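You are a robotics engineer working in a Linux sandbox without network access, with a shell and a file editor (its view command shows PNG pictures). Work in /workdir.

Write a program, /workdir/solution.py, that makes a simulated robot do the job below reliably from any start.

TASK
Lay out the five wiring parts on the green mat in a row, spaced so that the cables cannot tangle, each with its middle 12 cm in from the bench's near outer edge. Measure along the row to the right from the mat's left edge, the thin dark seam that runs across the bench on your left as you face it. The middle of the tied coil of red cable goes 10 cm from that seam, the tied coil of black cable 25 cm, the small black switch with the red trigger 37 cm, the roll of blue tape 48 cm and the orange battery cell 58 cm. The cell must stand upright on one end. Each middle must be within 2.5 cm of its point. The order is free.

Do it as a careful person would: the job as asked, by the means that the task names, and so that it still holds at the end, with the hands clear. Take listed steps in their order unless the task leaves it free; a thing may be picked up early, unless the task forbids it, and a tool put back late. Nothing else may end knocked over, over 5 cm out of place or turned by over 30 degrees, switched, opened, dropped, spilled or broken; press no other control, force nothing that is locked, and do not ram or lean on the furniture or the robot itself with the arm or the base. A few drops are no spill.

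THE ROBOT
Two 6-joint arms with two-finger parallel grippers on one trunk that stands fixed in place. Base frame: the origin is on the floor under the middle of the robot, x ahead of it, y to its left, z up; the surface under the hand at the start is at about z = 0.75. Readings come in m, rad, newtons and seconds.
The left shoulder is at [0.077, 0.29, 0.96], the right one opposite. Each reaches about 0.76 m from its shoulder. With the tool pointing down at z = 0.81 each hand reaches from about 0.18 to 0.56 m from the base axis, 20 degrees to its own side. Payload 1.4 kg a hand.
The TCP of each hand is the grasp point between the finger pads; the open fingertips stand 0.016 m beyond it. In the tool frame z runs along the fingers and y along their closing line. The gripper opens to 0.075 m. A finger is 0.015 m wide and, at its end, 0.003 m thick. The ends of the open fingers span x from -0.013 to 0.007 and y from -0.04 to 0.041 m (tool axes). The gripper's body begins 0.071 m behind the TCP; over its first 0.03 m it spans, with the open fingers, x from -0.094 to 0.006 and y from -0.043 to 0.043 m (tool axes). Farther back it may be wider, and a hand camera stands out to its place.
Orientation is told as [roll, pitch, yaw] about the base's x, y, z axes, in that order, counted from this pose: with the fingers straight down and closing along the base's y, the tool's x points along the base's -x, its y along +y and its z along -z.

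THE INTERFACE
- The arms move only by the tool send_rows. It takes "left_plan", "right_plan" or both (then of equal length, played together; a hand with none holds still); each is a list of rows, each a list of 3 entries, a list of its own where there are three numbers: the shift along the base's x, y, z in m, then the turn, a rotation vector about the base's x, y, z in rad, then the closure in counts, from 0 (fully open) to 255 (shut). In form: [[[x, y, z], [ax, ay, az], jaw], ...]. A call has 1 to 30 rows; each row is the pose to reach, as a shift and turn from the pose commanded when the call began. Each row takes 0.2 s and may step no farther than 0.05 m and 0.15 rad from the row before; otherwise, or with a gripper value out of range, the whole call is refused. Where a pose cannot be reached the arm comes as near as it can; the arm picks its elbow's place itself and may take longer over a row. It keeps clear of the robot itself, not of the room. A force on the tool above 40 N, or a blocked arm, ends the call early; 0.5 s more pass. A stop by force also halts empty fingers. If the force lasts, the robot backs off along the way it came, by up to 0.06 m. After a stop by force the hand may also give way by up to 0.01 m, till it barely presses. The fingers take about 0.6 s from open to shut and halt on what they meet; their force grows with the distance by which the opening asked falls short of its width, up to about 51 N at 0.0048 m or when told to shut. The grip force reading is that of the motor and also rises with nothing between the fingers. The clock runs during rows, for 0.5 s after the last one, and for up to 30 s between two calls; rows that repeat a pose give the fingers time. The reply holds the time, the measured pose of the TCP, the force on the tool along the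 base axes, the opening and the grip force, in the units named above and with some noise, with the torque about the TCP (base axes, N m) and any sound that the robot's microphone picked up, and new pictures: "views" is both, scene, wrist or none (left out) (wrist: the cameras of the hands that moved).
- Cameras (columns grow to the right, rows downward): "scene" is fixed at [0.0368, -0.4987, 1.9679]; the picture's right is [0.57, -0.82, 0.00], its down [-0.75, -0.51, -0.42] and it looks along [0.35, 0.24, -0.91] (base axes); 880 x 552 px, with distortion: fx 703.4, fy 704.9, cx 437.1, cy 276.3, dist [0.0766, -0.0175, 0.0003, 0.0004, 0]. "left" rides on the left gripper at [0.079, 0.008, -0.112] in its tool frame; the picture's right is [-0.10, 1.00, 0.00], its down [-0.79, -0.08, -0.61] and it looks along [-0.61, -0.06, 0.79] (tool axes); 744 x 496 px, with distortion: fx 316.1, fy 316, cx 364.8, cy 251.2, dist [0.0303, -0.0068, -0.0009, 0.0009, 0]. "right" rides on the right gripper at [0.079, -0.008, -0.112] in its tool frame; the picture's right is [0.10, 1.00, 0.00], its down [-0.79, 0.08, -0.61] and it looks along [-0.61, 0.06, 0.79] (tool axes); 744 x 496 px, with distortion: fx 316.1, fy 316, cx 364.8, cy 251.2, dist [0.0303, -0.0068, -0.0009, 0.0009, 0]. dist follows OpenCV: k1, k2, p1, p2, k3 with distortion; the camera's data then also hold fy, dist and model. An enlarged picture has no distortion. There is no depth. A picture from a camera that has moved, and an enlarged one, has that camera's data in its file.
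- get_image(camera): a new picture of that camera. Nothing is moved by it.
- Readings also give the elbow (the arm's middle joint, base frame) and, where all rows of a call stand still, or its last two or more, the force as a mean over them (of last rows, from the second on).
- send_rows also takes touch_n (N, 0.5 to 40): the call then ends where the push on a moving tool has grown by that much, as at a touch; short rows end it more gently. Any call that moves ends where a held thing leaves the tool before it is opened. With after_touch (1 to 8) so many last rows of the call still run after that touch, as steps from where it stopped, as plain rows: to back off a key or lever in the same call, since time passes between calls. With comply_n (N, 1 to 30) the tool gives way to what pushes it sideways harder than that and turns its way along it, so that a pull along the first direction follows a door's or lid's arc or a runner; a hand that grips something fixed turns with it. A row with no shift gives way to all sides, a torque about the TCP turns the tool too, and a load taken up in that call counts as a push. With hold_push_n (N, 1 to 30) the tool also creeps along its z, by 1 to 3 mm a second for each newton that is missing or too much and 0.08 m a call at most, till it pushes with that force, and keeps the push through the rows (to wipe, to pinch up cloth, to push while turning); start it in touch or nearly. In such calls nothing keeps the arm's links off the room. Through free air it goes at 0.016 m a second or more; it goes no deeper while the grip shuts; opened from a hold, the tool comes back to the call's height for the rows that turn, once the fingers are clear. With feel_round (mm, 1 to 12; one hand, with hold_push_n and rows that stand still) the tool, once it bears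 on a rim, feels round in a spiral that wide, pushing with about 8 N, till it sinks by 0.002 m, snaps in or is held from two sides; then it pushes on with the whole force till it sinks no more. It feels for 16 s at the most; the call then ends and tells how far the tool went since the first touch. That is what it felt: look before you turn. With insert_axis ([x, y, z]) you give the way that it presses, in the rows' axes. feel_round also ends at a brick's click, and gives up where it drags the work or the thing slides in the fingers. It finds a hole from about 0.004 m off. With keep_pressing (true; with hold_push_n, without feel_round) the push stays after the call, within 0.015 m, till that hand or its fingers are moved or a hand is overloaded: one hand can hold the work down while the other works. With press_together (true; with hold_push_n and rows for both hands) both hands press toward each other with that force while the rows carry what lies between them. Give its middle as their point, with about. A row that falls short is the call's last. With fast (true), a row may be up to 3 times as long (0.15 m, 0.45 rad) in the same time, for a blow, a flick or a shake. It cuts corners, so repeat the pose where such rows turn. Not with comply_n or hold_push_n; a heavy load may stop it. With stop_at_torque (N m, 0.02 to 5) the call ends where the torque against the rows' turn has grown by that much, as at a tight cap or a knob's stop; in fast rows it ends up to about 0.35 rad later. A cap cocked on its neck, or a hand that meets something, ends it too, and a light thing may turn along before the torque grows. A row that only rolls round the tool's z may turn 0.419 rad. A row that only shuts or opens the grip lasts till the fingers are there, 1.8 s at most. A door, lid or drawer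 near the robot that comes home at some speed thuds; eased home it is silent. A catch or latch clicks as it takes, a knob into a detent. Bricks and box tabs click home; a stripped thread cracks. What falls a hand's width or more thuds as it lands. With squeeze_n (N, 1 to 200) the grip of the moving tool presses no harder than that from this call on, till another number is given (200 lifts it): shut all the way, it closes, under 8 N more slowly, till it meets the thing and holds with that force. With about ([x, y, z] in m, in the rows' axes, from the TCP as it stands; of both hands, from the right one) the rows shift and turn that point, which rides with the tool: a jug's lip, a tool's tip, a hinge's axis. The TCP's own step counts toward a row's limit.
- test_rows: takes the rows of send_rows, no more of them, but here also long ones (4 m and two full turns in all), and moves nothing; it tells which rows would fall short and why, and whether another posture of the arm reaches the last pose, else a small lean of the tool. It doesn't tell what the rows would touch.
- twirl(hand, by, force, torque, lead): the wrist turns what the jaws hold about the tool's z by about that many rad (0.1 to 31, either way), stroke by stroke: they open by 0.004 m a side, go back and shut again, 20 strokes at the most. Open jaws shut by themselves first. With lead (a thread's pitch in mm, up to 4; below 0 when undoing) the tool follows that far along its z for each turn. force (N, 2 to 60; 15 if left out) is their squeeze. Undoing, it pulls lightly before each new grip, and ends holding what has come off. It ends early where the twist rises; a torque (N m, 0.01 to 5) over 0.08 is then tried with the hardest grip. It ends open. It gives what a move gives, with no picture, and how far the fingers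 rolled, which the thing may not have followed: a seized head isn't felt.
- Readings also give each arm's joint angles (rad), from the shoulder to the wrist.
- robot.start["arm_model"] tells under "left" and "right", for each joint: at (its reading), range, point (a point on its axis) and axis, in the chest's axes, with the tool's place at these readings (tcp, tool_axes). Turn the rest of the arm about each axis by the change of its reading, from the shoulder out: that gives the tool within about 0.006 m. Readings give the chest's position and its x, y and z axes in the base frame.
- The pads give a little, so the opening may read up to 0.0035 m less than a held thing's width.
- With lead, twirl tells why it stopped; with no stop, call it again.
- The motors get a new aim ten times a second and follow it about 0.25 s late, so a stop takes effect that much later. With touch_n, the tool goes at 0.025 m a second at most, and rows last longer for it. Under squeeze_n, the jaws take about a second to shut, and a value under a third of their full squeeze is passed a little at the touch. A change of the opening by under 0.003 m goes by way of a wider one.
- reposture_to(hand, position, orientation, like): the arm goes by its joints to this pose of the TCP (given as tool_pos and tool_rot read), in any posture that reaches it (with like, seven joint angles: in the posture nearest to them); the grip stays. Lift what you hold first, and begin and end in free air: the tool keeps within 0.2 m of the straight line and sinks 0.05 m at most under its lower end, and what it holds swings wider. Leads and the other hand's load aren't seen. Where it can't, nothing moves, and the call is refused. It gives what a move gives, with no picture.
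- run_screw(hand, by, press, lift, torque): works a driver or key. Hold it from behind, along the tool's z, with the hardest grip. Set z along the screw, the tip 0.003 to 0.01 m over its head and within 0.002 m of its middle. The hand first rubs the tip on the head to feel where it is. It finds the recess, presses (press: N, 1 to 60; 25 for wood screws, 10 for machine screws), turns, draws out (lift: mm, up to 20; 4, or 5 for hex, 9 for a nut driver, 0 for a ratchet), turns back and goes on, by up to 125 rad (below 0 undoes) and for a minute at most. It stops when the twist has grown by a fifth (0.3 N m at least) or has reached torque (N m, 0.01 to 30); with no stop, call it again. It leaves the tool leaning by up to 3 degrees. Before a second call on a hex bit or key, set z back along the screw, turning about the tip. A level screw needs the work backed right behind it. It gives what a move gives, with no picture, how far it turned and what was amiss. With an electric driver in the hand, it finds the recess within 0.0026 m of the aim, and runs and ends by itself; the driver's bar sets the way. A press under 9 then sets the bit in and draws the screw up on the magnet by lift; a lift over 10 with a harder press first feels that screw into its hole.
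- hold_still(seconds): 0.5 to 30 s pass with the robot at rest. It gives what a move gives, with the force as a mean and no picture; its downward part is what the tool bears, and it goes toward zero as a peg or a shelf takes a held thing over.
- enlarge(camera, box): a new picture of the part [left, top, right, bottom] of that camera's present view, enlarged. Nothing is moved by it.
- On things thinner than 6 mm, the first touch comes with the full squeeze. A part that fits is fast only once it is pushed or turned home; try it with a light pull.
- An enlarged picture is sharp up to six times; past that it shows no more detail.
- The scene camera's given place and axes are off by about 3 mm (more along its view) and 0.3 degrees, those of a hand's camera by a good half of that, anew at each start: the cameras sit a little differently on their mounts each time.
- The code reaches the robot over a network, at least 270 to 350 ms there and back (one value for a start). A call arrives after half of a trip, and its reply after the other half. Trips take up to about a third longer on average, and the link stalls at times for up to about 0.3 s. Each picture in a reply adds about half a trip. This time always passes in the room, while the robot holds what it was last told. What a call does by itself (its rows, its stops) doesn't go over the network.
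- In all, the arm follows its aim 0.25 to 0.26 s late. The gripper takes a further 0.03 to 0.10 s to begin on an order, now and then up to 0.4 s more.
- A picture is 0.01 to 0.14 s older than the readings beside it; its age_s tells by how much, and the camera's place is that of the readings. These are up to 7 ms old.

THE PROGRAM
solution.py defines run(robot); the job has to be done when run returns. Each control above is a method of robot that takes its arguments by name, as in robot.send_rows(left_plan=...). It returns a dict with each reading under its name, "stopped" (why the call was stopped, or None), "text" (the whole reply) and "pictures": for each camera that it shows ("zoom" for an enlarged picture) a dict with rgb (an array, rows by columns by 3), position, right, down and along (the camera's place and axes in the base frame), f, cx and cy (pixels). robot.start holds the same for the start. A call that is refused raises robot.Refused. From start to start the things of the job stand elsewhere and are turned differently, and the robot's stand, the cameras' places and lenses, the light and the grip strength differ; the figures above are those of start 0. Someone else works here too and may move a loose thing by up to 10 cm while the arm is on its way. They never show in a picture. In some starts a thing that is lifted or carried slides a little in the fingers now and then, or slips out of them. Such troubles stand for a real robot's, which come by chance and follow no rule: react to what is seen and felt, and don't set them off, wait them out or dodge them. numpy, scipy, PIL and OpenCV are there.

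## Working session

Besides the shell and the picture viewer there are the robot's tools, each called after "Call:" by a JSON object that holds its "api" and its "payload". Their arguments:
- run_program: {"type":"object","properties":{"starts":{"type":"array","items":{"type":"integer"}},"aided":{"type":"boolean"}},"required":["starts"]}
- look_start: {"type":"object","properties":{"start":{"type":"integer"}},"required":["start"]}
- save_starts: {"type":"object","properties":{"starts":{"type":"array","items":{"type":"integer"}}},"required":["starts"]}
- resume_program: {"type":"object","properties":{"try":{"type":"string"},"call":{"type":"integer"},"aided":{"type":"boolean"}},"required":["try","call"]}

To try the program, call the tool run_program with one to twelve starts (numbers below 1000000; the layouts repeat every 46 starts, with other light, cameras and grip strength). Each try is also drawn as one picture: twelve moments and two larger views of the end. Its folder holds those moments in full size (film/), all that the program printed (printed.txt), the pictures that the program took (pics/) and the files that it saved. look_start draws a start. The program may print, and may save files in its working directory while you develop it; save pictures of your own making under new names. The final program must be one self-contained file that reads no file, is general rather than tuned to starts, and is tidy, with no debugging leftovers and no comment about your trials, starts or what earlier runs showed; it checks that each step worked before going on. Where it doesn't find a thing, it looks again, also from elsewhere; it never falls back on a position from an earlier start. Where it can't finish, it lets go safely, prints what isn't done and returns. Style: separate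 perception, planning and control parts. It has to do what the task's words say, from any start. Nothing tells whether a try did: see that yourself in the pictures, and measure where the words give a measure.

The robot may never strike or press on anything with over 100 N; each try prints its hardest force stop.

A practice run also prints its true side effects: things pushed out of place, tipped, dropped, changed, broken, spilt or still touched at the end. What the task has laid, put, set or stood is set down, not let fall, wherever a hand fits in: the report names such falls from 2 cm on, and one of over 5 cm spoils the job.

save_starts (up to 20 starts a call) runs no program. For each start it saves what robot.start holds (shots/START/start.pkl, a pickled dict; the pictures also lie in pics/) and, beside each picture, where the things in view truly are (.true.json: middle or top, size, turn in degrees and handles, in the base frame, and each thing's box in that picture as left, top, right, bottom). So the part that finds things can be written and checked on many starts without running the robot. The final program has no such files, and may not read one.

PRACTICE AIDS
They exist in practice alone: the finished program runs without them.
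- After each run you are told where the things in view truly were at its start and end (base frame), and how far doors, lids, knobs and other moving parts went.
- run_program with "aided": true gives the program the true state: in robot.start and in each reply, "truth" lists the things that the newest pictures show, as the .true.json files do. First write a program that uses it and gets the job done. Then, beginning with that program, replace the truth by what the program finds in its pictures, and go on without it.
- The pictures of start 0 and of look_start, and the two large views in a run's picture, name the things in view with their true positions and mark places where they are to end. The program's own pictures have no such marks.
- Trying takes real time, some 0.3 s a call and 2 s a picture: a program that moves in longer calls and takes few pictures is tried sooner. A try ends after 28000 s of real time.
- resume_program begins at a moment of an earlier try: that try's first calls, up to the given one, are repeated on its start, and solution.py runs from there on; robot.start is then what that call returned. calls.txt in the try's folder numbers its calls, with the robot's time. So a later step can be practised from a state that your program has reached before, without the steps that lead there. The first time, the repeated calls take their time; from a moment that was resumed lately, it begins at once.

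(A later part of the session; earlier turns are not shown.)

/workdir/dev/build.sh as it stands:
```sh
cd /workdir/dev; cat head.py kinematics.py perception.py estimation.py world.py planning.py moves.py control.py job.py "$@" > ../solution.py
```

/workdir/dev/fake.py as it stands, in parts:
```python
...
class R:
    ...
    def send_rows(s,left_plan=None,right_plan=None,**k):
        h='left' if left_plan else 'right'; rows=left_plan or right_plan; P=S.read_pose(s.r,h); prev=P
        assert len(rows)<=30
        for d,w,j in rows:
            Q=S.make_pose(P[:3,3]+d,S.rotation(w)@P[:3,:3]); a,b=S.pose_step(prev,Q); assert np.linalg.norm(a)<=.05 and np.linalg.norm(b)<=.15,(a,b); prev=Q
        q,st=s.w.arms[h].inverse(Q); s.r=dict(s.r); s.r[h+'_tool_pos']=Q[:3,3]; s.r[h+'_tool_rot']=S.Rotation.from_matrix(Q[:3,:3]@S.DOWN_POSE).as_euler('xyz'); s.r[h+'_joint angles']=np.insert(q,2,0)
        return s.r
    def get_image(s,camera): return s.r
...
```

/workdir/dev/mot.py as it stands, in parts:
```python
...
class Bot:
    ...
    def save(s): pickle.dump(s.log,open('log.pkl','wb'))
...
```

View /workdir/runs/031_start30/film.png

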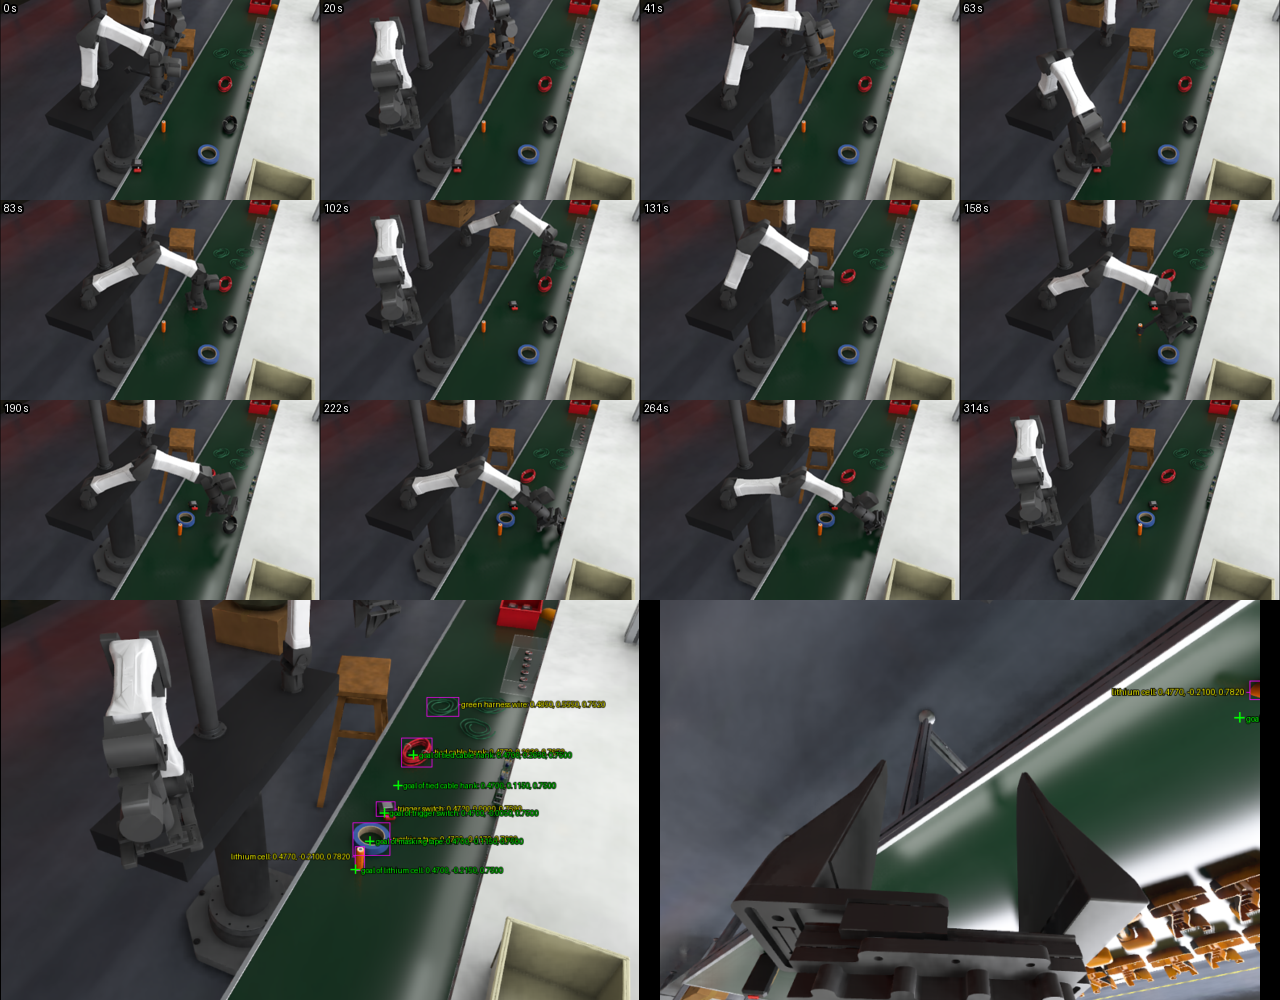

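```bash
cd /workdir; python3 - <<'EOF'
from PIL import Image
import numpy as np
ims=[np.asarray(Image.open(f'runs/031_start30/pics/{n}_right.png').convert('RGB').resize((496,331))) for n in ('116','131','133','148','150','164')]
Image.fromarray(np.vstack([np.hstack(ims[:3]),np.hstack(ims[3:])])).save('dev/v3.png')
EOF
cd dev; sh build.sh dbg.py; python3 -c "exec(open('../solution.py').read()); print('ok')"
```

```text
ok
```

View /workdir/dev/v3.png

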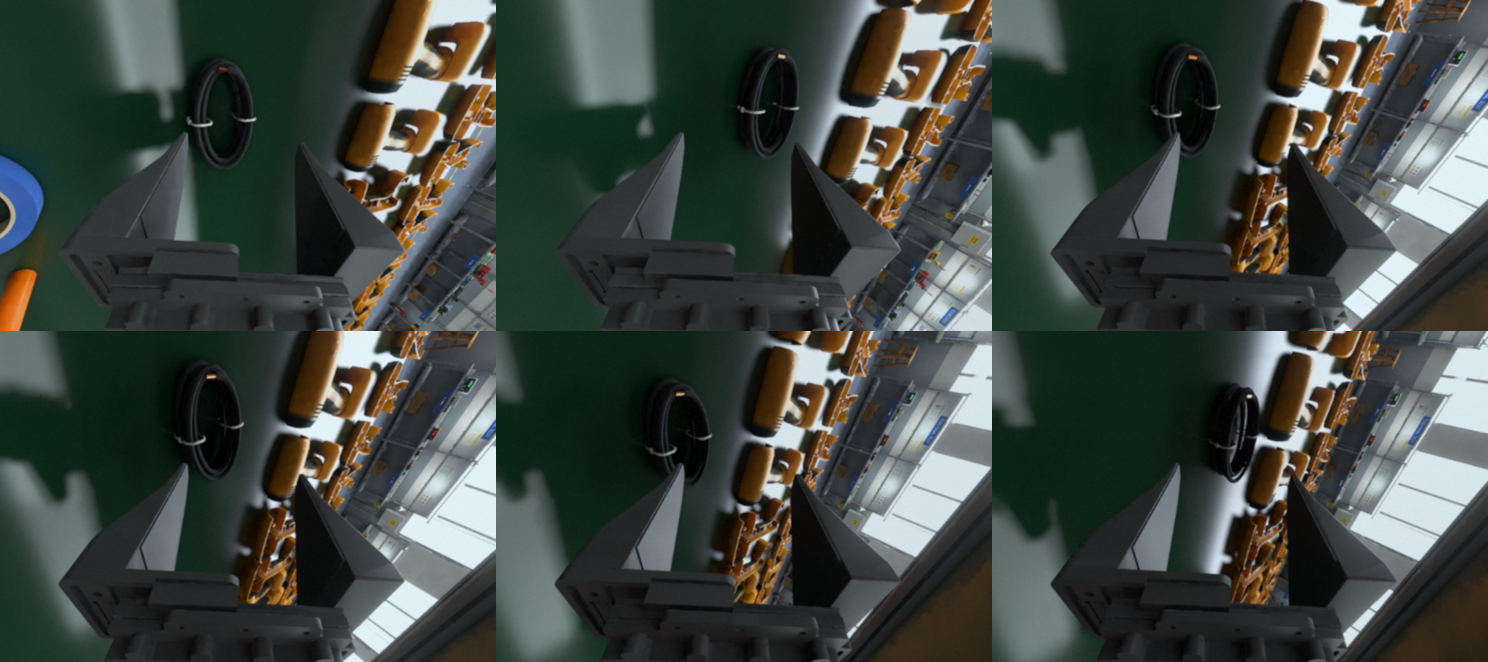

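Call:
{"api": "run_program", "payload": {"starts": [30,76], "aided": true}}

```text
start 30: the program ran to its end; ended at 248 s after 120 calls; force stops 0; side effects: none; picture: runs/032_start30/film.png
truly, at the start (base frame, m): trigger switch middle [0.373, -0.439, 0.76], turned -66.0 degrees; yellow line second back mat top [0.6, -0.216, 0.75], turned 90.0 degrees; lithium cell middle [0.401, -0.224, 0.782], turned 27.0 degrees; tied cable hank middle [0.584, 0.228, 0.765], turned 90.0 degrees; tied cable hank middle [0.678, -0.069, 0.765], turned 90.0 degrees; masking tape middle [0.631, -0.273, 0.76], turned -45.0 degrees; switch trigger middle [0.39, -0.468, 0.76], slid to -0.0 (shut 0.0, open 0.007)
truly, at the end (base frame, m): trigger switch middle [0.47, -0.002, 0.759], turned -61.0 degrees; yellow line second back mat top [0.6, -0.216, 0.75], turned 90.0 degrees; lithium cell middle [0.475, -0.211, 0.782], turned 27.0 degrees; tied cable hank middle [0.472, 0.26, 0.765], turned 88.0 degrees; tied cable hank middle [0.477, 0.113, 0.765], turned 114.0 degrees; masking tape middle [0.474, -0.118, 0.76], turned -45.0 degrees; green harness wire middle [0.485, 0.555, 0.752]
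truly, parts that move: switch trigger slides from 0 (shut) to 7 (open) mm: -0 at the start, -0 to -0 on the way, -0 at the end
All five parts are at their points.

start 76: the program ran to its end; ended at 250 s after 124 calls; force stops 0; side effects: none; picture: runs/032_start76/film.png
truly, at the start (base frame, m): trigger switch middle [0.373, -0.439, 0.76], turned -66.0 degrees; yellow line second back mat top [0.6, -0.216, 0.75], turned 90.0 degrees; lithium cell middle [0.401, -0.224, 0.782], turned 27.0 degrees; tied cable hank middle [0.584, 0.228, 0.765], turned 90.0 degrees; tied cable hank middle [0.678, -0.069, 0.765], turned 90.0 degrees; masking tape middle [0.631, -0.273, 0.76], turned -45.0 degrees; switch trigger middle [0.389, -0.468, 0.76], slid to -0.0 (shut 0.0, open 0.007)
truly, at the end (base frame, m): trigger switch middle [0.473, 0.0, 0.759], turned -60.0 degrees; yellow line second back mat top [0.6, -0.216, 0.75], turned 90.0 degrees; lithium cell middle [0.472, -0.213, 0.782], turned 27.0 degrees; tied cable hank middle [0.474, 0.262, 0.765], turned 93.0 degrees; tied cable hank middle [0.477, 0.119, 0.765], turned 115.0 degrees; masking tape middle [0.471, -0.115, 0.76], turned -46.0 degrees; green harness wire middle [0.485, 0.554, 0.752]
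truly, parts that move: switch trigger slides from 0 (shut) to 7 (open) mm: -0 at the start, -0 to -0 on the way, -0 at the end
All five parts are at their points.
```

```bash
cd /workdir; grep -A14 "APPROACHED black" runs/032_start30/note.txt runs/032_start76/note.txt | cut -d/ -f3 | cut -c1-190; cat > dev/probe.py <<'EOF'
import numpy as np
def run(robot):
    s=robot.start
    print('P',s['t'],*[(k,s['right_'+k]) for k in ('tool_pos','tool_rot','grip_width','grasp_force','contact_force')],s.get('stopped'))
    r=robot.get_image(camera='right')
    print('T',[(t['centre'],t.get('yaw'),t.get('tilt')) for t in r['truth'] if 'hank' in t['name']])
EOF
cp dev/probe.py solution.py
```

```text
note.txt:APPROACHED black coil right LEAN cost 2.3 tilt 30 lean 28 lift 25 grasp [ 0.641 -0.074  0.773] to [0.467 0.112]
note.txt-   send r 4 d [  1.  -8. -35.] err [ 2.4 -1.8  5.4] deg 1.1 at [ 0.651 -0.075  0.821] F [-6.7, -2.4, 2.3] w 0.0598 0.0  
note.txt-   send r 6 d [ -2.   1. -38.] err [-0.  -0.7 -2.2] deg 0.2 at [ 0.648 -0.075  0.779] F [6.9, 2.5, -0.8] w 0.0598 0.0 touch_n 
note.txt-   send r 3 d [9. 2. 0.] err [-0.4 -0.1 -1. ] deg 0.1 at [ 0.656 -0.073  0.778] F [-8.5, -2.1, 2.9] w 0.0598 0.0  
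note.txt-   send r 2 d [0. 0. 0.] err [-1.9 -0.2 -1.9] deg 0.8 at [ 0.655 -0.074  0.776] F [5.7, 2.2, 0.3] w 0.031 0.5  
note.txt-   send r 1 d [-0.  0. -1.] err [-0.1 -0.   0.5] deg 0.0 at [ 0.655 -0.074  0.776] F [-0.2, 0.6, 0.2] w 0.031 0.2  
note.txt-   send r 12 d [0. 0. 0.] err [ 0.1  1.2 -9.1] deg 0.6 at [ 0.655 -0.072  0.767] F [-2.0, -2.2, 6.8] w 0.031 0.7 hold_push_n insert_axis 
note.txt-DESCEND True [13.7  2.7 -5.2]
note.txt-   send r 2 d [0. 0. 0.] err [-0.5  0.5  2.7] deg 0.8 at [ 0.655 -0.072  0.769] F [-3.0, -0.6, 8.7] w 0.0246 25.4 squeeze_n 
note.txt-   send r 4 d [-0. -0. 25.] err [ -2.5   0.6 -21.3] deg 0.4 at [ 0.652 -0.072  0.774] F [-0.1, -0.3, 2.1] w 0.0202 25.0  
note.txt-   send r 3 d [ 3. -0. 21.] err [ -4.   -3.9 -18.3] deg 1.8 at [ 0.65  -0.075  0.776] F [11.4, 3.3, -3.8] w 0.0182 29.0  
note.txt-   send r 3 d [ 4.  4. 19.] err [-1.6 -3.4 -9.5] deg 1.6 at [ 0.653 -0.075  0.785] F [-4.4, -1.0, -3.1] w 0.0182 29.2  
note.txt-   send r 1 d [ 2.  3. 10.] err [ 2.1 -0.8  4.8] deg 0.7 at [ 0.657 -0.072  0.801] F [8.5, 2.4, -2.6] w 0.0182 29.2  
note.txt-   send r 1 d [-3.  0. -6.] err [1.  0.5 5.6] deg 0.5 at [ 0.656 -0.071  0.8  ] F [-4.9, -2.4, -1.1] w 0.0182 29.0  
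note.txt-   send r 11 d [-217.  164.   -7.] err [ 0.8 -2.  -0.5] deg 0.9 at [0.44  0.092 0.794] F [3.3, 2.8, -1.5] w 0.0182 29.2  
--
note.txt:APPROACHED black coil right LEAN cost 2.3 tilt 30 lean 28 lift 25 grasp [ 0.643 -0.077  0.773] to [0.468 0.112]
note.txt-   send r 5 d [ -1.  -6. -40.] err [ 2.8 -0.6  2.7] deg 0.9 at [ 0.653 -0.076  0.817] F [5.9, 2.6, 0.4] w 0.0601 0.0  
note.txt-   send r 6 d [ -2.  -0. -35.] err [2.2 1.  3. ] deg 0.3 at [ 0.653 -0.076  0.785] F [-0.2, 0.6, 1.9] w 0.0601 0.0 touch_n 
note.txt-   send r 1 d [-2. -0. -3.] err [-1.7 -1.2 -4.8] deg 0.3 at [ 0.649 -0.078  0.777] F [6.8, 2.4, 0.2] w 0.0601 0.0 touch_n 
note.txt-   send r 3 d [11.  2.  0.] err [-1.   0.9 -0.8] deg 0.2 at [ 0.658 -0.074  0.776] F [-8.9, -2.3, 1.0] w 0.0601 0.0  
note.txt-   send r 2 d [0. 0. 0.] err [-1.6 -0.8 -1.2] deg 0.7 at [ 0.657 -0.075  0.775] F [-4.4, -0.3, 1.3] w 0.031 0.2  
note.txt-   send r 1 d [-0.  0.  0.] err [0.1 0.  0. ] deg 0.1 at [ 0.657 -0.075  0.775] F [-0.3, -0.1, 0.4] w 0.031 0.3  
note.txt-   send r 12 d [0. 0. 0.] err [-0.1  1.1 -7.1] deg 0.7 at [ 0.656 -0.074  0.768] F [-16.2, -5.7, 7.9] w 0.0313 0.9 hold_push_n insert_axis 
note.txt-DESCEND True [13.   2.5 -4.7]
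note.txt-   send r 2 d [0. 0. 0.] err [2.7 1.3 3.3] deg 0.8 at [ 0.659 -0.073  0.772] F [-11.4, -4.1, 9.4] w 0.0239 28.6 squeeze_n 
note.txt-   send r 4 d [-0. -0. 25.] err [ -3.5  -0.8 -21. ] deg 0.9 at [ 0.656 -0.074  0.775] F [-7.9, -2.2, 2.3] w 0.0186 28.5  
note.txt-   send r 3 d [ 3.  1. 21.] err [ -5.4  -2.3 -20. ] deg 1.7 at [ 0.654 -0.075  0.776] F [-3.5, -1.5, -1.1] w 0.0186 26.8  
note.txt-   send r 3 d [ 5.  2. 20.] err [-3.  -3.1 -9.4] deg 1.7 at [ 0.656 -0.075  0.787] F [-8.9, -2.3, -2.1] w 0.0183 27.6  
note.txt-   send r 1 d [3. 3. 9.] err [ 0.5 -0.9  0.5] deg 0.7 at [ 0.659 -0.073  0.797] F [-2.9, -1.1, -2.1] w 0.0183 27.0  
note.txt-   send r 11 d [-219.  168.   -2.] err [ 4.5 -2.4  8.1] deg 0.9 at [0.444 0.093 0.805] F [6.2, 4.1, -3.2] w 0.0183 26.9  
```

Call:
{"api": "resume_program", "payload": {"try": "031_start30", "call": 94, "aided": true}}

```text
start 30: the program ran to its end; ended at 196 s after 1 calls; force stops 0; side effects: none; picture: runs/033_start30/film.png
truly, at the start (base frame, m): trigger switch middle [0.373, -0.439, 0.76], turned -66.0 degrees; yellow line second back mat top [0.6, -0.216, 0.75], turned 90.0 degrees; lithium cell middle [0.401, -0.224, 0.782], turned 27.0 degrees; tied cable hank middle [0.584, 0.228, 0.765], turned 90.0 degrees; tied cable hank middle [0.678, -0.069, 0.765], turned 90.0 degrees; masking tape middle [0.631, -0.273, 0.76], turned -45.0 degrees; switch trigger middle [0.39, -0.468, 0.76], slid to -0.0 (shut 0.0, open 0.007)
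truly, at the end (base frame, m): trigger switch middle [0.472, 0.0, 0.759], turned -61.0 degrees; yellow line second back mat top [0.6, -0.216, 0.75], turned 90.0 degrees; lithium cell middle [0.477, -0.21, 0.782], turned 27.0 degrees; tied cable hank middle [0.477, 0.263, 0.765], turned 78.0 degrees; tied cable hank middle [0.731, -0.057, 0.765], turned 86.0 degrees; masking tape middle [0.473, -0.117, 0.76], turned -47.0 degrees; switch trigger middle [0.491, -0.028, 0.759], slid to -0.0 (shut 0.0, open 0.007); controller board middle [0.74, 0.171, 0.795], turned 95.0 degrees; controller board middle [0.74, 0.172, 0.777], turned 92.0 degrees; controller board middle [0.74, 0.171, 0.759], turned 88.0 degrees; controller board middle [0.74, 0.256, 0.777], turned 87.0 degrees; housing shell middle [1.02, 0.003, 0.77], turned 88.0 degrees; housing shell middle [1.031, -0.137, 0.77], turned 88.0 degrees; green harness wire middle [0.485, 0.555, 0.752]; housing shell middle [1.02, -0.278, 0.766], turned -88.0 degrees; controller board middle [0.74, 0.338, 0.759], turned 89.0 degrees
truly, parts that move: switch trigger slides from 0 (shut) to 7 (open) mm: -0 at the start, -0 to -0 on the way, -0 at the end
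P 195.5 ('tool_pos', [0.6489, -0.0695, 0.7856]) ('tool_rot', [0.517, 0.11, -1.373]) ('grip_width', 0.06) ('grasp_force', 0.0) ('contact_force', [7.8, 2.1, -0.3]) None
T [([0.477, 0.263, 0.765], 78.0, 0), ([0.731, -0.057, 0.765], 86.0, 0)]
```

Call:
{"api": "resume_program", "payload": {"try": "031_start30", "call": 96, "aided": true}}

```text
start 30: the program ran to its end; ended at 200 s after 1 calls; force stops 0; side effects: none; picture: runs/034_start30/film.png
truly, at the start (base frame, m): trigger switch middle [0.373, -0.439, 0.76], turned -66.0 degrees; yellow line second back mat top [0.6, -0.216, 0.75], turned 90.0 degrees; lithium cell middle [0.401, -0.224, 0.782], turned 27.0 degrees; tied cable hank middle [0.584, 0.228, 0.765], turned 90.0 degrees; tied cable hank middle [0.678, -0.069, 0.765], turned 90.0 degrees; masking tape middle [0.631, -0.273, 0.76], turned -45.0 degrees; switch trigger middle [0.39, -0.468, 0.76], slid to -0.0 (shut 0.0, open 0.007)
truly, at the end (base frame, m): trigger switch middle [0.472, 0.0, 0.759], turned -61.0 degrees; yellow line second back mat top [0.6, -0.216, 0.75], turned 90.0 degrees; lithium cell middle [0.477, -0.21, 0.782], turned 27.0 degrees; tied cable hank middle [0.477, 0.263, 0.765], turned 78.0 degrees; tied cable hank middle [0.731, -0.057, 0.765], turned 86.0 degrees; masking tape middle [0.473, -0.117, 0.76], turned -47.0 degrees; switch trigger middle [0.491, -0.028, 0.759], slid to -0.0 (shut 0.0, open 0.007); controller board middle [0.74, 0.171, 0.795], turned 95.0 degrees; controller board middle [0.74, 0.172, 0.777], turned 92.0 degrees; controller board middle [0.74, 0.171, 0.759], turned 88.0 degrees; controller board middle [0.74, 0.256, 0.777], turned 87.0 degrees; controller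 board middle [0.74, 0.258, 0.759], turned 93.0 degrees; controller board middle [0.8, 0.257, 0.777], turned 91.0 degrees; controller board middle [0.8, 0.258, 0.759], turned 89.0 degrees; housing shell middle [1.02, 0.003, 0.77], turned 88.0 degrees; housing shell middle [1.031, -0.137, 0.77], turned 88.0 degrees
truly, parts that move: switch trigger slides from 0 (shut) to 7 (open) mm: -0 at the start, -0 to -0 on the way, -0 at the end
P 199.3 ('tool_pos', [0.6573, -0.0696, 0.7844]) ('tool_rot', [0.52, 0.11, -1.37]) ('grip_width', 0.031) ('grasp_force', 0.0) ('contact_force', [-0.8, 0.7, 1.1]) None
T [([0.477, 0.263, 0.765], 78.0, 0), ([0.731, -0.057, 0.765], 86.0, 0)]
```

Call:
{"api": "resume_program", "payload": {"try": "031_start30", "call": 98, "aided": true}}

```text
start 30: the program ran to its end; ended at 204 s after 1 calls; force stops 0; side effects: none; picture: runs/035_start30/film.png
truly, at the start (base frame, m): trigger switch middle [0.373, -0.439, 0.76], turned -66.0 degrees; yellow line second back mat top [0.6, -0.216, 0.75], turned 90.0 degrees; lithium cell middle [0.401, -0.224, 0.782], turned 27.0 degrees; tied cable hank middle [0.584, 0.228, 0.765], turned 90.0 degrees; tied cable hank middle [0.678, -0.069, 0.765], turned 90.0 degrees; masking tape middle [0.631, -0.273, 0.76], turned -45.0 degrees; switch trigger middle [0.39, -0.468, 0.76], slid to -0.0 (shut 0.0, open 0.007)
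truly, at the end (base frame, m): trigger switch middle [0.472, 0.0, 0.759], turned -61.0 degrees; yellow line second back mat top [0.6, -0.216, 0.75], turned 90.0 degrees; lithium cell middle [0.477, -0.21, 0.782], turned 27.0 degrees; tied cable hank middle [0.477, 0.263, 0.765], turned 78.0 degrees; tied cable hank middle [0.731, -0.057, 0.765], turned 86.0 degrees; masking tape middle [0.473, -0.117, 0.76], turned -47.0 degrees; switch trigger middle [0.491, -0.028, 0.759], slid to -0.0 (shut 0.0, open 0.007); controller board middle [0.74, 0.172, 0.777], turned 92.0 degrees; controller board middle [0.74, 0.171, 0.795], turned 95.0 degrees; controller board middle [0.74, 0.171, 0.759], turned 88.0 degrees; controller board middle [0.74, 0.256, 0.777], turned 87.0 degrees; controller board middle [0.74, 0.258, 0.759], turned 93.0 degrees; controller board middle [0.8, 0.257, 0.777], turned 91.0 degrees; controller board middle [0.8, 0.258, 0.759], turned 89.0 degrees; housing shell middle [1.02, 0.003, 0.77], turned 88.0 degrees; housing shell middle [1.031, -0.137, 0.77], turned 88.0 degrees
truly, parts that move: switch trigger slides from 0 (shut) to 7 (open) mm: -0 at the start, -0 to -0 on the way, -0 at the end
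P 203.7 ('tool_pos', [0.6593, -0.0685, 0.7701]) ('tool_rot', [0.524, 0.119, -1.367]) ('grip_width', 0.0311) ('grasp_force', 0.5) ('contact_force', [-5.2, -1.1, 6.7]) None
T [([0.477, 0.263, 0.765], 78.0, 0), ([0.731, -0.057, 0.765], 86.0, 0)]
```

Call:
{"api": "resume_program", "payload": {"try": "031_start30", "call": 99, "aided": true}}

```text
start 30: the program ran to its end; ended at 207 s after 1 calls; force stops 0; side effects: none; picture: runs/036_start30/film.png
truly, at the start (base frame, m): trigger switch middle [0.373, -0.439, 0.76], turned -66.0 degrees; yellow line second back mat top [0.6, -0.216, 0.75], turned 90.0 degrees; lithium cell middle [0.401, -0.224, 0.782], turned 27.0 degrees; tied cable hank middle [0.584, 0.228, 0.765], turned 90.0 degrees; tied cable hank middle [0.678, -0.069, 0.765], turned 90.0 degrees; masking tape middle [0.631, -0.273, 0.76], turned -45.0 degrees; switch trigger middle [0.39, -0.468, 0.76], slid to -0.0 (shut 0.0, open 0.007)
truly, at the end (base frame, m): trigger switch middle [0.472, 0.0, 0.759], turned -61.0 degrees; yellow line second back mat top [0.6, -0.216, 0.75], turned 90.0 degrees; lithium cell middle [0.477, -0.21, 0.782], turned 27.0 degrees; tied cable hank middle [0.477, 0.263, 0.765], turned 78.0 degrees; tied cable hank middle [0.731, -0.057, 0.765], turned 86.0 degrees; masking tape middle [0.473, -0.117, 0.76], turned -47.0 degrees; switch trigger middle [0.491, -0.028, 0.759], slid to -0.0 (shut 0.0, open 0.007); controller board middle [0.74, 0.171, 0.759], turned 88.0 degrees; controller board middle [0.74, 0.172, 0.777], turned 92.0 degrees; controller board middle [0.74, 0.171, 0.795], turned 95.0 degrees; controller board middle [0.74, 0.256, 0.777], turned 87.0 degrees;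 controller board middle [0.74, 0.258, 0.759], turned 93.0 degrees; housing shell middle [1.02, 0.003, 0.77], turned 88.0 degrees; controller board middle [0.8, 0.257, 0.777], turned 91.0 degrees; controller board middle [0.8, 0.258, 0.759], turned 89.0 degrees; housing shell middle [1.031, -0.137, 0.77], turned 88.0 degrees
truly, parts that move: switch trigger slides from 0 (shut) to 7 (open) mm: -0 at the start, -0 to -0 on the way, -0 at the end
P 206.1 ('tool_pos', [0.6627, -0.0694, 0.7625]) ('tool_rot', [0.536, 0.119, -1.365]) ('grip_width', 0.0) ('grasp_force', 38.7) ('contact_force', [-1.7, 0.0, 3.7]) None
T [([0.477, 0.263, 0.765], 78.0, 0), ([0.731, -0.057, 0.765], 86.0, 0)]
```

```bash
cd /workdir; cp dev/sol_v1.py solution.py; ls runs | tail -6
```

```text
032_start30
032_start76
033_start30
034_start30
035_start30
036_start30
```

```bash
cd /workdir; cp dev/probe.py solution.py
```

```text
(no output)
```

Call:
{"api": "resume_program", "payload": {"try": "031_start30", "call": 109, "aided": true}}

```text
start 30: the program ran to its end; ended at 223 s after 1 calls; force stops 0; side effects: none; picture: runs/037_start30/film.png
truly, at the start (base frame, m): trigger switch middle [0.373, -0.439, 0.76], turned -66.0 degrees; yellow line second back mat top [0.6, -0.216, 0.75], turned 90.0 degrees; lithium cell middle [0.401, -0.224, 0.782], turned 27.0 degrees; tied cable hank middle [0.584, 0.228, 0.765], turned 90.0 degrees; tied cable hank middle [0.678, -0.069, 0.765], turned 90.0 degrees; masking tape middle [0.631, -0.273, 0.76], turned -45.0 degrees; switch trigger middle [0.39, -0.468, 0.76], slid to -0.0 (shut 0.0, open 0.007)
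truly, at the end (base frame, m): trigger switch middle [0.472, 0.0, 0.759], turned -61.0 degrees; yellow line second back mat top [0.6, -0.216, 0.75], turned 90.0 degrees; lithium cell middle [0.477, -0.21, 0.782], turned 27.0 degrees; tied cable hank middle [0.477, 0.263, 0.765], turned 78.0 degrees; tied cable hank middle [0.741, -0.058, 0.765], turned 94.0 degrees; masking tape middle [0.473, -0.117, 0.76], turned -47.0 degrees; switch trigger middle [0.491, -0.028, 0.759], slid to -0.0 (shut 0.0, open 0.007); controller board middle [0.74, 0.171, 0.795], turned 95.0 degrees; controller board middle [0.74, 0.172, 0.777], turned 92.0 degrees; controller board middle [0.74, 0.171, 0.759], turned 88.0 degrees; housing shell middle [1.02, 0.003, 0.77], turned 88.0 degrees; controller board middle [0.74, 0.256, 0.777], turned 87.0 degrees; controller board middle [0.74, 0.258, 0.759], turned 93.0 degrees; housing shell middle [1.031, -0.137, 0.77], turned 88.0 degrees; controller board middle [0.8, 0.257, 0.777], turned 91.0 degrees; controller board middle [0.8, 0.258, 0.759], turned 89.0 degrees
truly, parts that move: switch trigger slides from 0 (shut) to 7 (open) mm: -0 at the start, -0 to -0 on the way, -0 at the end
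P 222.3 ('tool_pos', [0.7012, -0.0578, 0.7881]) ('tool_rot', [0.778, -0.061, -1.387]) ('grip_width', 0.0598) ('grasp_force', 0.0) ('contact_force', [6.4, 2.6, -0.5]) None
T [([0.477, 0.263, 0.765], 78.0, 0), ([0.741, -0.058, 0.765], 94.0, 0)]
```

Call:
{"api": "resume_program", "payload": {"try": "031_start30", "call": 111, "aided": true}}

```text
start 30: the program ran to its end; ended at 227 s after 1 calls; force stops 0; side effects: hank is still touched; picture: runs/038_start30/film.png
truly, at the start (base frame, m): trigger switch middle [0.373, -0.439, 0.76], turned -66.0 degrees; yellow line second back mat top [0.6, -0.216, 0.75], turned 90.0 degrees; lithium cell middle [0.401, -0.224, 0.782], turned 27.0 degrees; tied cable hank middle [0.584, 0.228, 0.765], turned 90.0 degrees; tied cable hank middle [0.678, -0.069, 0.765], turned 90.0 degrees; masking tape middle [0.631, -0.273, 0.76], turned -45.0 degrees; switch trigger middle [0.39, -0.468, 0.76], slid to -0.0 (shut 0.0, open 0.007)
truly, at the end (base frame, m): trigger switch middle [0.472, 0.0, 0.759], turned -61.0 degrees; yellow line second back mat top [0.6, -0.216, 0.75], turned 90.0 degrees; lithium cell middle [0.477, -0.21, 0.782], turned 27.0 degrees; tied cable hank middle [0.477, 0.263, 0.765], turned 78.0 degrees; tied cable hank middle [0.744, -0.057, 0.765], turned 94.0 degrees; masking tape middle [0.473, -0.117, 0.76], turned -47.0 degrees; controller board middle [0.74, 0.171, 0.795], turned 95.0 degrees; controller board middle [0.74, 0.172, 0.777], turned 92.0 degrees; switch trigger middle [0.491, -0.028, 0.759], slid to -0.0 (shut 0.0, open 0.007); controller board middle [0.74, 0.171, 0.759], turned 88.0 degrees; housing shell middle [1.02, 0.003, 0.77], turned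 88.0 degrees; controller board middle [0.74, 0.256, 0.777], turned 87.0 degrees; controller board middle [0.74, 0.258, 0.759], turned 93.0 degrees; housing shell middle [1.031, -0.137, 0.77], turned 88.0 degrees; controller board middle [0.8, 0.257, 0.777], turned 91.0 degrees; controller board middle [0.8, 0.258, 0.759], turned 89.0 degrees
truly, parts that move: switch trigger slides from 0 (shut) to 7 (open) mm: -0 at the start, -0 to -0 on the way, -0 at the end
P 226.0 ('tool_pos', [0.7113, -0.0555, 0.7841]) ('tool_rot', [0.777, -0.058, -1.388]) ('grip_width', 0.036) ('grasp_force', 0.3) ('contact_force', [-8.0, -1.7, 1.4]) None
T [([0.477, 0.263, 0.765], 78.0, 0), ([0.744, -0.057, 0.765], 94.0, 0)]
```

Call:
{"api": "resume_program", "payload": {"try": "031_start30", "call": 113, "aided": true}}

```text
start 30: the program ran to its end; ended at 231 s after 1 calls; force stops 0; side effects: none; picture: runs/039_start30/film.png
truly, at the start (base frame, m): trigger switch middle [0.373, -0.439, 0.76], turned -66.0 degrees; yellow line second back mat top [0.6, -0.216, 0.75], turned 90.0 degrees; lithium cell middle [0.401, -0.224, 0.782], turned 27.0 degrees; tied cable hank middle [0.584, 0.228, 0.765], turned 90.0 degrees; tied cable hank middle [0.678, -0.069, 0.765], turned 90.0 degrees; masking tape middle [0.631, -0.273, 0.76], turned -45.0 degrees; switch trigger middle [0.39, -0.468, 0.76], slid to -0.0 (shut 0.0, open 0.007)
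truly, at the end (base frame, m): trigger switch middle [0.472, 0.0, 0.759], turned -61.0 degrees; yellow line second back mat top [0.6, -0.216, 0.75], turned 90.0 degrees; lithium cell middle [0.477, -0.21, 0.782], turned 27.0 degrees; tied cable hank middle [0.477, 0.263, 0.765], turned 78.0 degrees; tied cable hank middle [0.748, -0.057, 0.765], turned 92.0 degrees; masking tape middle [0.473, -0.117, 0.76], turned -47.0 degrees; controller board middle [0.74, 0.171, 0.795], turned 95.0 degrees; controller board middle [0.74, 0.172, 0.777], turned 92.0 degrees; controller board middle [0.74, 0.171, 0.759], turned 88.0 degrees; switch trigger middle [0.491, -0.028, 0.759], slid to -0.0 (shut 0.0, open 0.007); housing shell middle [1.02, 0.003, 0.77], turned 88.0 degrees; controller board middle [0.74, 0.256, 0.777], turned 87.0 degrees; controller board middle [0.74, 0.258, 0.759], turned 93.0 degrees; housing shell middle [1.031, -0.137, 0.77], turned 88.0 degrees; controller board middle [0.8, 0.257, 0.777], turned 91.0 degrees; controller board middle [0.8, 0.258, 0.759], turned 89.0 degrees
truly, parts that move: switch trigger slides from 0 (shut) to 7 (open) mm: -0 at the start, -0 to -0 on the way, -0 at the end
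P 230.4 ('tool_pos', [0.7152, -0.0532, 0.7737]) ('tool_rot', [0.793, -0.051, -1.384]) ('grip_width', 0.036) ('grasp_force', 0.2) ('contact_force', [-9.6, -2.2, 5.0]) None
T [([0.477, 0.263, 0.765], 78.0, 0), ([0.748, -0.057, 0.765], 92.0, 0)]
```

Call:
{"api": "resume_program", "payload": {"try": "031_start30", "call": 124, "aided": true}}

```text
start 30: the program ran to its end; ended at 250 s after 1 calls; force stops 0; side effects: none; picture: runs/040_start30/film.png
truly, at the start (base frame, m): trigger switch middle [0.373, -0.439, 0.76], turned -66.0 degrees; yellow line second back mat top [0.6, -0.216, 0.75], turned 90.0 degrees; lithium cell middle [0.401, -0.224, 0.782], turned 27.0 degrees; tied cable hank middle [0.584, 0.228, 0.765], turned 90.0 degrees; tied cable hank middle [0.678, -0.069, 0.765], turned 90.0 degrees; masking tape middle [0.631, -0.273, 0.76], turned -45.0 degrees; switch trigger middle [0.39, -0.468, 0.76], slid to -0.0 (shut 0.0, open 0.007)
truly, at the end (base frame, m): trigger switch middle [0.472, 0.0, 0.759], turned -61.0 degrees; yellow line second back mat top [0.6, -0.216, 0.75], turned 90.0 degrees; lithium cell middle [0.477, -0.21, 0.782], turned 27.0 degrees; tied cable hank middle [0.477, 0.263, 0.765], turned 78.0 degrees; tied cable hank middle [0.762, -0.049, 0.765], turned 104.0 degrees; masking tape middle [0.473, -0.117, 0.76], turned -47.0 degrees; controller board middle [0.74, 0.171, 0.795], turned 95.0 degrees; controller board middle [0.74, 0.172, 0.777], turned 92.0 degrees; controller board middle [0.74, 0.171, 0.759], turned 88.0 degrees; switch trigger middle [0.491, -0.028, 0.759], slid to -0.0 (shut 0.0, open 0.007); controller board middle [0.74, 0.256, 0.777], turned 87.0 degrees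; housing shell middle [1.02, 0.003, 0.77], turned 88.0 degrees; controller board middle [0.74, 0.258, 0.759], turned 93.0 degrees; controller board middle [0.8, 0.257, 0.777], turned 91.0 degrees; controller board middle [0.8, 0.258, 0.759], turned 89.0 degrees; housing shell middle [1.031, -0.137, 0.77], turned 88.0 degrees
truly, parts that move: switch trigger slides from 0 (shut) to 7 (open) mm: -0 at the start, -0 to -0 on the way, -0 at the end
P 248.9 ('tool_pos', [0.713, -0.0449, 0.7871]) ('tool_rot', [0.874, -0.063, -1.337]) ('grip_width', 0.0602) ('grasp_force', 0.0) ('contact_force', [-13.3, -4.6, 3.1]) None
T [([0.477, 0.263, 0.765], 78.0, 0), ([0.762, -0.049, 0.765], 104.0, 0)]
```

Call:
{"api": "resume_program", "payload": {"try": "031_start30", "call": 126, "aided": true}}

```text
start 30: the program ran to its end; ended at 254 s after 1 calls; force stops 0; side effects: hank is still touched; picture: runs/041_start30/film.png
truly, at the start (base frame, m): trigger switch middle [0.373, -0.439, 0.76], turned -66.0 degrees; yellow line second back mat top [0.6, -0.216, 0.75], turned 90.0 degrees; lithium cell middle [0.401, -0.224, 0.782], turned 27.0 degrees; tied cable hank middle [0.584, 0.228, 0.765], turned 90.0 degrees; tied cable hank middle [0.678, -0.069, 0.765], turned 90.0 degrees; masking tape middle [0.631, -0.273, 0.76], turned -45.0 degrees; switch trigger middle [0.39, -0.468, 0.76], slid to -0.0 (shut 0.0, open 0.007)
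truly, at the end (base frame, m): trigger switch middle [0.472, 0.0, 0.759], turned -61.0 degrees; yellow line second back mat top [0.6, -0.216, 0.75], turned 90.0 degrees; lithium cell middle [0.477, -0.21, 0.782], turned 27.0 degrees; tied cable hank middle [0.477, 0.263, 0.765], turned 78.0 degrees; tied cable hank middle [0.766, -0.048, 0.765], turned 104.0 degrees; masking tape middle [0.473, -0.117, 0.76], turned -47.0 degrees; controller board middle [0.74, 0.171, 0.795], turned 95.0 degrees; controller board middle [0.74, 0.172, 0.777], turned 92.0 degrees; controller board middle [0.74, 0.171, 0.759], turned 88.0 degrees; switch trigger middle [0.491, -0.028, 0.759], slid to -0.0 (shut 0.0, open 0.007); housing shell middle [1.02, 0.003, 0.77], turned 88.0 degrees; controller board middle [0.74, 0.256, 0.777], turned 87.0 degrees; controller board middle [0.74, 0.258, 0.759], turned 93.0 degrees; housing shell middle [1.031, -0.137, 0.77], turned 88.0 degrees; controller board middle [0.8, 0.257, 0.777], turned 91.0 degrees; controller board middle [0.8, 0.258, 0.759], turned 89.0 degrees
truly, parts that move: switch trigger slides from 0 (shut) to 7 (open) mm: -0 at the start, -0 to -0 on the way, -0 at the end
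P 253.1 ('tool_pos', [0.7313, -0.041, 0.788]) ('tool_rot', [0.892, -0.059, -1.335]) ('grip_width', 0.0384) ('grasp_force', 0.0) ('contact_force', [-7.3, -1.5, 1.6]) None
T [([0.477, 0.263, 0.765], 78.0, 0), ([0.766, -0.048, 0.765], 104.0, 0)]
```

Call:
{"api": "resume_program", "payload": {"try": "031_start30", "call": 128, "aided": true}}

```text
start 30: the program ran to its end; ended at 258 s after 1 calls; force stops 0; side effects: hank is still touched; picture: runs/042_start30/film.png
truly, at the start (base frame, m): trigger switch middle [0.373, -0.439, 0.76], turned -66.0 degrees; yellow line second back mat top [0.6, -0.216, 0.75], turned 90.0 degrees; lithium cell middle [0.401, -0.224, 0.782], turned 27.0 degrees; tied cable hank middle [0.584, 0.228, 0.765], turned 90.0 degrees; tied cable hank middle [0.678, -0.069, 0.765], turned 90.0 degrees; masking tape middle [0.631, -0.273, 0.76], turned -45.0 degrees; switch trigger middle [0.39, -0.468, 0.76], slid to -0.0 (shut 0.0, open 0.007)
truly, at the end (base frame, m): trigger switch middle [0.472, 0.0, 0.759], turned -61.0 degrees; yellow line second back mat top [0.6, -0.216, 0.75], turned 90.0 degrees; lithium cell middle [0.477, -0.21, 0.782], turned 27.0 degrees; tied cable hank middle [0.477, 0.263, 0.765], turned 78.0 degrees; tied cable hank middle [0.773, -0.047, 0.765], turned 101.0 degrees; masking tape middle [0.473, -0.117, 0.76], turned -47.0 degrees; controller board middle [0.74, 0.171, 0.795], turned 95.0 degrees; controller board middle [0.74, 0.172, 0.777], turned 92.0 degrees; controller board middle [0.74, 0.171, 0.759], turned 88.0 degrees; switch trigger middle [0.491, -0.028, 0.759], slid to -0.0 (shut 0.0, open 0.007); housing shell middle [1.02, 0.003, 0.77], turned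 88.0 degrees; controller board middle [0.74, 0.256, 0.777], turned 87.0 degrees; controller board middle [0.74, 0.258, 0.759], turned 93.0 degrees; housing shell middle [1.031, -0.137, 0.77], turned 88.0 degrees; controller board middle [0.8, 0.257, 0.777], turned 91.0 degrees; controller board middle [0.8, 0.258, 0.759], turned 89.0 degrees
truly, parts that move: switch trigger slides from 0 (shut) to 7 (open) mm: -0 at the start, -0 to -0 on the way, -0 at the end
P 257.4 ('tool_pos', [0.7368, -0.0383, 0.7734]) ('tool_rot', [0.917, -0.054, -1.334]) ('grip_width', 0.0383) ('grasp_force', 0.0) ('contact_force', [-11.4, -3.1, 6.8]) None
T [([0.477, 0.263, 0.765], 78.0, 0), ([0.773, -0.047, 0.765], 101.0, 0)]
```

Call:
{"api": "resume_program", "payload": {"try": "031_start30", "call": 129, "aided": true}}

```text
start 30: the program ran to its end; ended at 261 s after 1 calls; force stops 0; side effects: none; picture: runs/043_start30/film.png
truly, at the start (base frame, m): trigger switch middle [0.373, -0.439, 0.76], turned -66.0 degrees; yellow line second back mat top [0.6, -0.216, 0.75], turned 90.0 degrees; lithium cell middle [0.401, -0.224, 0.782], turned 27.0 degrees; tied cable hank middle [0.584, 0.228, 0.765], turned 90.0 degrees; tied cable hank middle [0.678, -0.069, 0.765], turned 90.0 degrees; masking tape middle [0.631, -0.273, 0.76], turned -45.0 degrees; switch trigger middle [0.39, -0.468, 0.76], slid to -0.0 (shut 0.0, open 0.007)
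truly, at the end (base frame, m): trigger switch middle [0.472, 0.0, 0.759], turned -61.0 degrees; yellow line second back mat top [0.6, -0.216, 0.75], turned 90.0 degrees; lithium cell middle [0.477, -0.21, 0.782], turned 27.0 degrees; tied cable hank middle [0.477, 0.263, 0.765], turned 78.0 degrees; tied cable hank middle [0.798, -0.042, 0.765], turned 101.0 degrees; masking tape middle [0.473, -0.117, 0.76], turned -47.0 degrees; controller board middle [0.74, 0.171, 0.759], turned 88.0 degrees; controller board middle [0.74, 0.172, 0.777], turned 92.0 degrees; controller board middle [0.74, 0.171, 0.795], turned 95.0 degrees; switch trigger middle [0.491, -0.028, 0.759], slid to -0.0 (shut 0.0, open 0.007); housing shell middle [1.02, 0.003, 0.77], turned 88.0 degrees; controller board middle [0.74, 0.256, 0.777], turned 87.0 degrees; controller board middle [0.74, 0.258, 0.759], turned 93.0 degrees; housing shell middle [1.031, -0.137, 0.77], turned 88.0 degrees; controller board middle [0.8, 0.257, 0.777], turned 91.0 degrees; controller board middle [0.8, 0.258, 0.759], turned 89.0 degrees
truly, parts that move: switch trigger slides from 0 (shut) to 7 (open) mm: -0 at the start, -0 to -0 on the way, -0 at the end
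P 260.5 ('tool_pos', [0.7362, -0.0388, 0.7639]) ('tool_rot', [0.92, -0.056, -1.33]) ('grip_width', 0.0) ('grasp_force', 33.4) ('contact_force', [-2.5, -0.2, 2.0]) None
T [([0.477, 0.263, 0.765], 78.0, 0), ([0.798, -0.042, 0.765], 101.0, 0)]
```

```bash
cd /workdir; cp dev/sol_v1.py solution.py; ls runs | tail -8; ls runs/03[7-9]*/pics runs/04*/pics | grep png | tr '\n' ' '
```

```text
036_start30
037_start30
038_start30
039_start30
040_start30
041_start30
042_start30
043_start30
141_right.png 144_right.png 146_right.png 160_right.png 163_right.png 165_right.png 168_right.png 
```

```bash
cd /workdir; python3 - <<'EOF'
from PIL import Image
import numpy as np,glob
fs=[glob.glob(f'runs/0{n}_start30/pics/*_right.png')[0] for n in (37,38,39,40,42,43)]
ims=[np.asarray(Image.open(f).convert('RGB').crop((170,20,560,330)).resize((507,403))).astype(float) for f in fs]
ims=[(255*(i/255)**0.6).astype(np.uint8) for i in ims]
Image.fromarray(np.vstack([np.hstack(ims[:3]),np.hstack(ims[3:])])).save('dev/v3.png')
EOF
```

```text
(no output)
```

View /workdir/dev/v3.png

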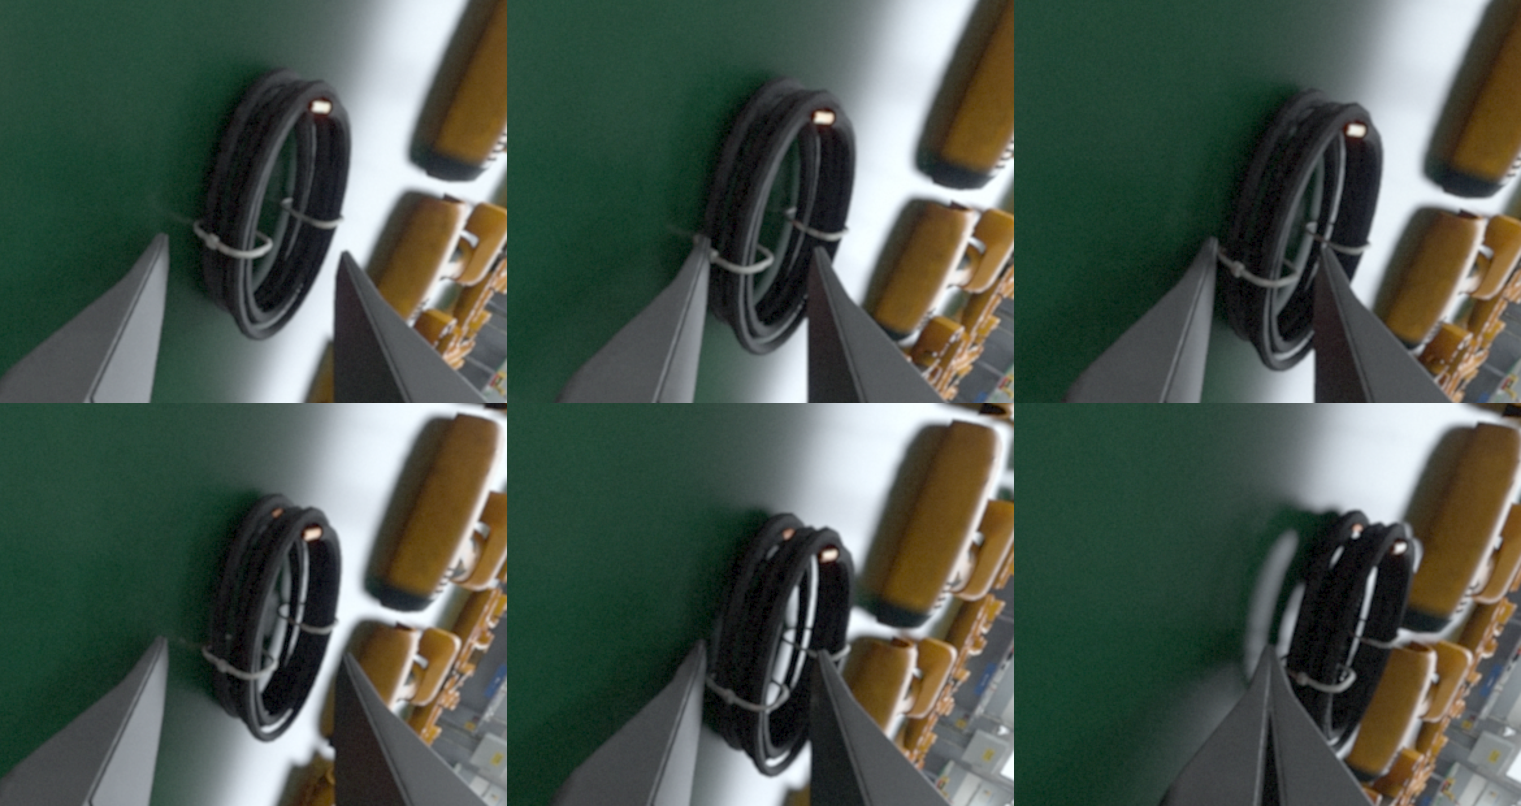

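```bash
cd /workdir; cat > dev/probe2.py <<'EOF'
import numpy as np
H='right'
def show(robot,tag,s):
    r=robot.get_image(camera=H)
    print(tag,s[H+'_tool_pos'],s[H+'_grip_width'],s[H+'_grasp_force'],s[H+'_contact_force'],(s.get('stopped') or '')[:60],[(t['centre'],t.get('yaw'),t.get('tilt')) for t in r['truth'] if 'hank' in t['name'] and t['size'][0]<0.12])
def run(robot):
    s=robot.start; base=np.array([0.077,-0.29 if H=='right' else 0.29,0]); d=(base-s[H+'_tool_pos'])*[1,1,0]; d/=np.linalg.norm(d)
    jaw=lambda w:int(round(255*(1-w/0.075)))
    send=lambda rows,**k: robot.send_rows(**{H+'_plan':rows},views='none',**k)
    s=send([[(d*0.003*min(i+1,2)).tolist(),[0,0,0],jaw(0.031)] for i in range(3)],squeeze_n=6); show(robot,'narrow',s)
    s=send([[(d*0.007*(i+1)).tolist(),[0,0,0],jaw(0.031)] for i in range(10)],hold_push_n=3,insert_axis=[0,0,-1]); show(robot,'pull',s)
    s=send([[[0,0,0],[0,0,0],255]]*2,squeeze_n=28); show(robot,'squeeze',s)
    s=send([[[0,0,0.012*(i+1)],[0,0,0],255] for i in range(4)]); show(robot,'lift',s)
EOF
cp dev/probe2.py solution.py
```

```text
(no output)
```

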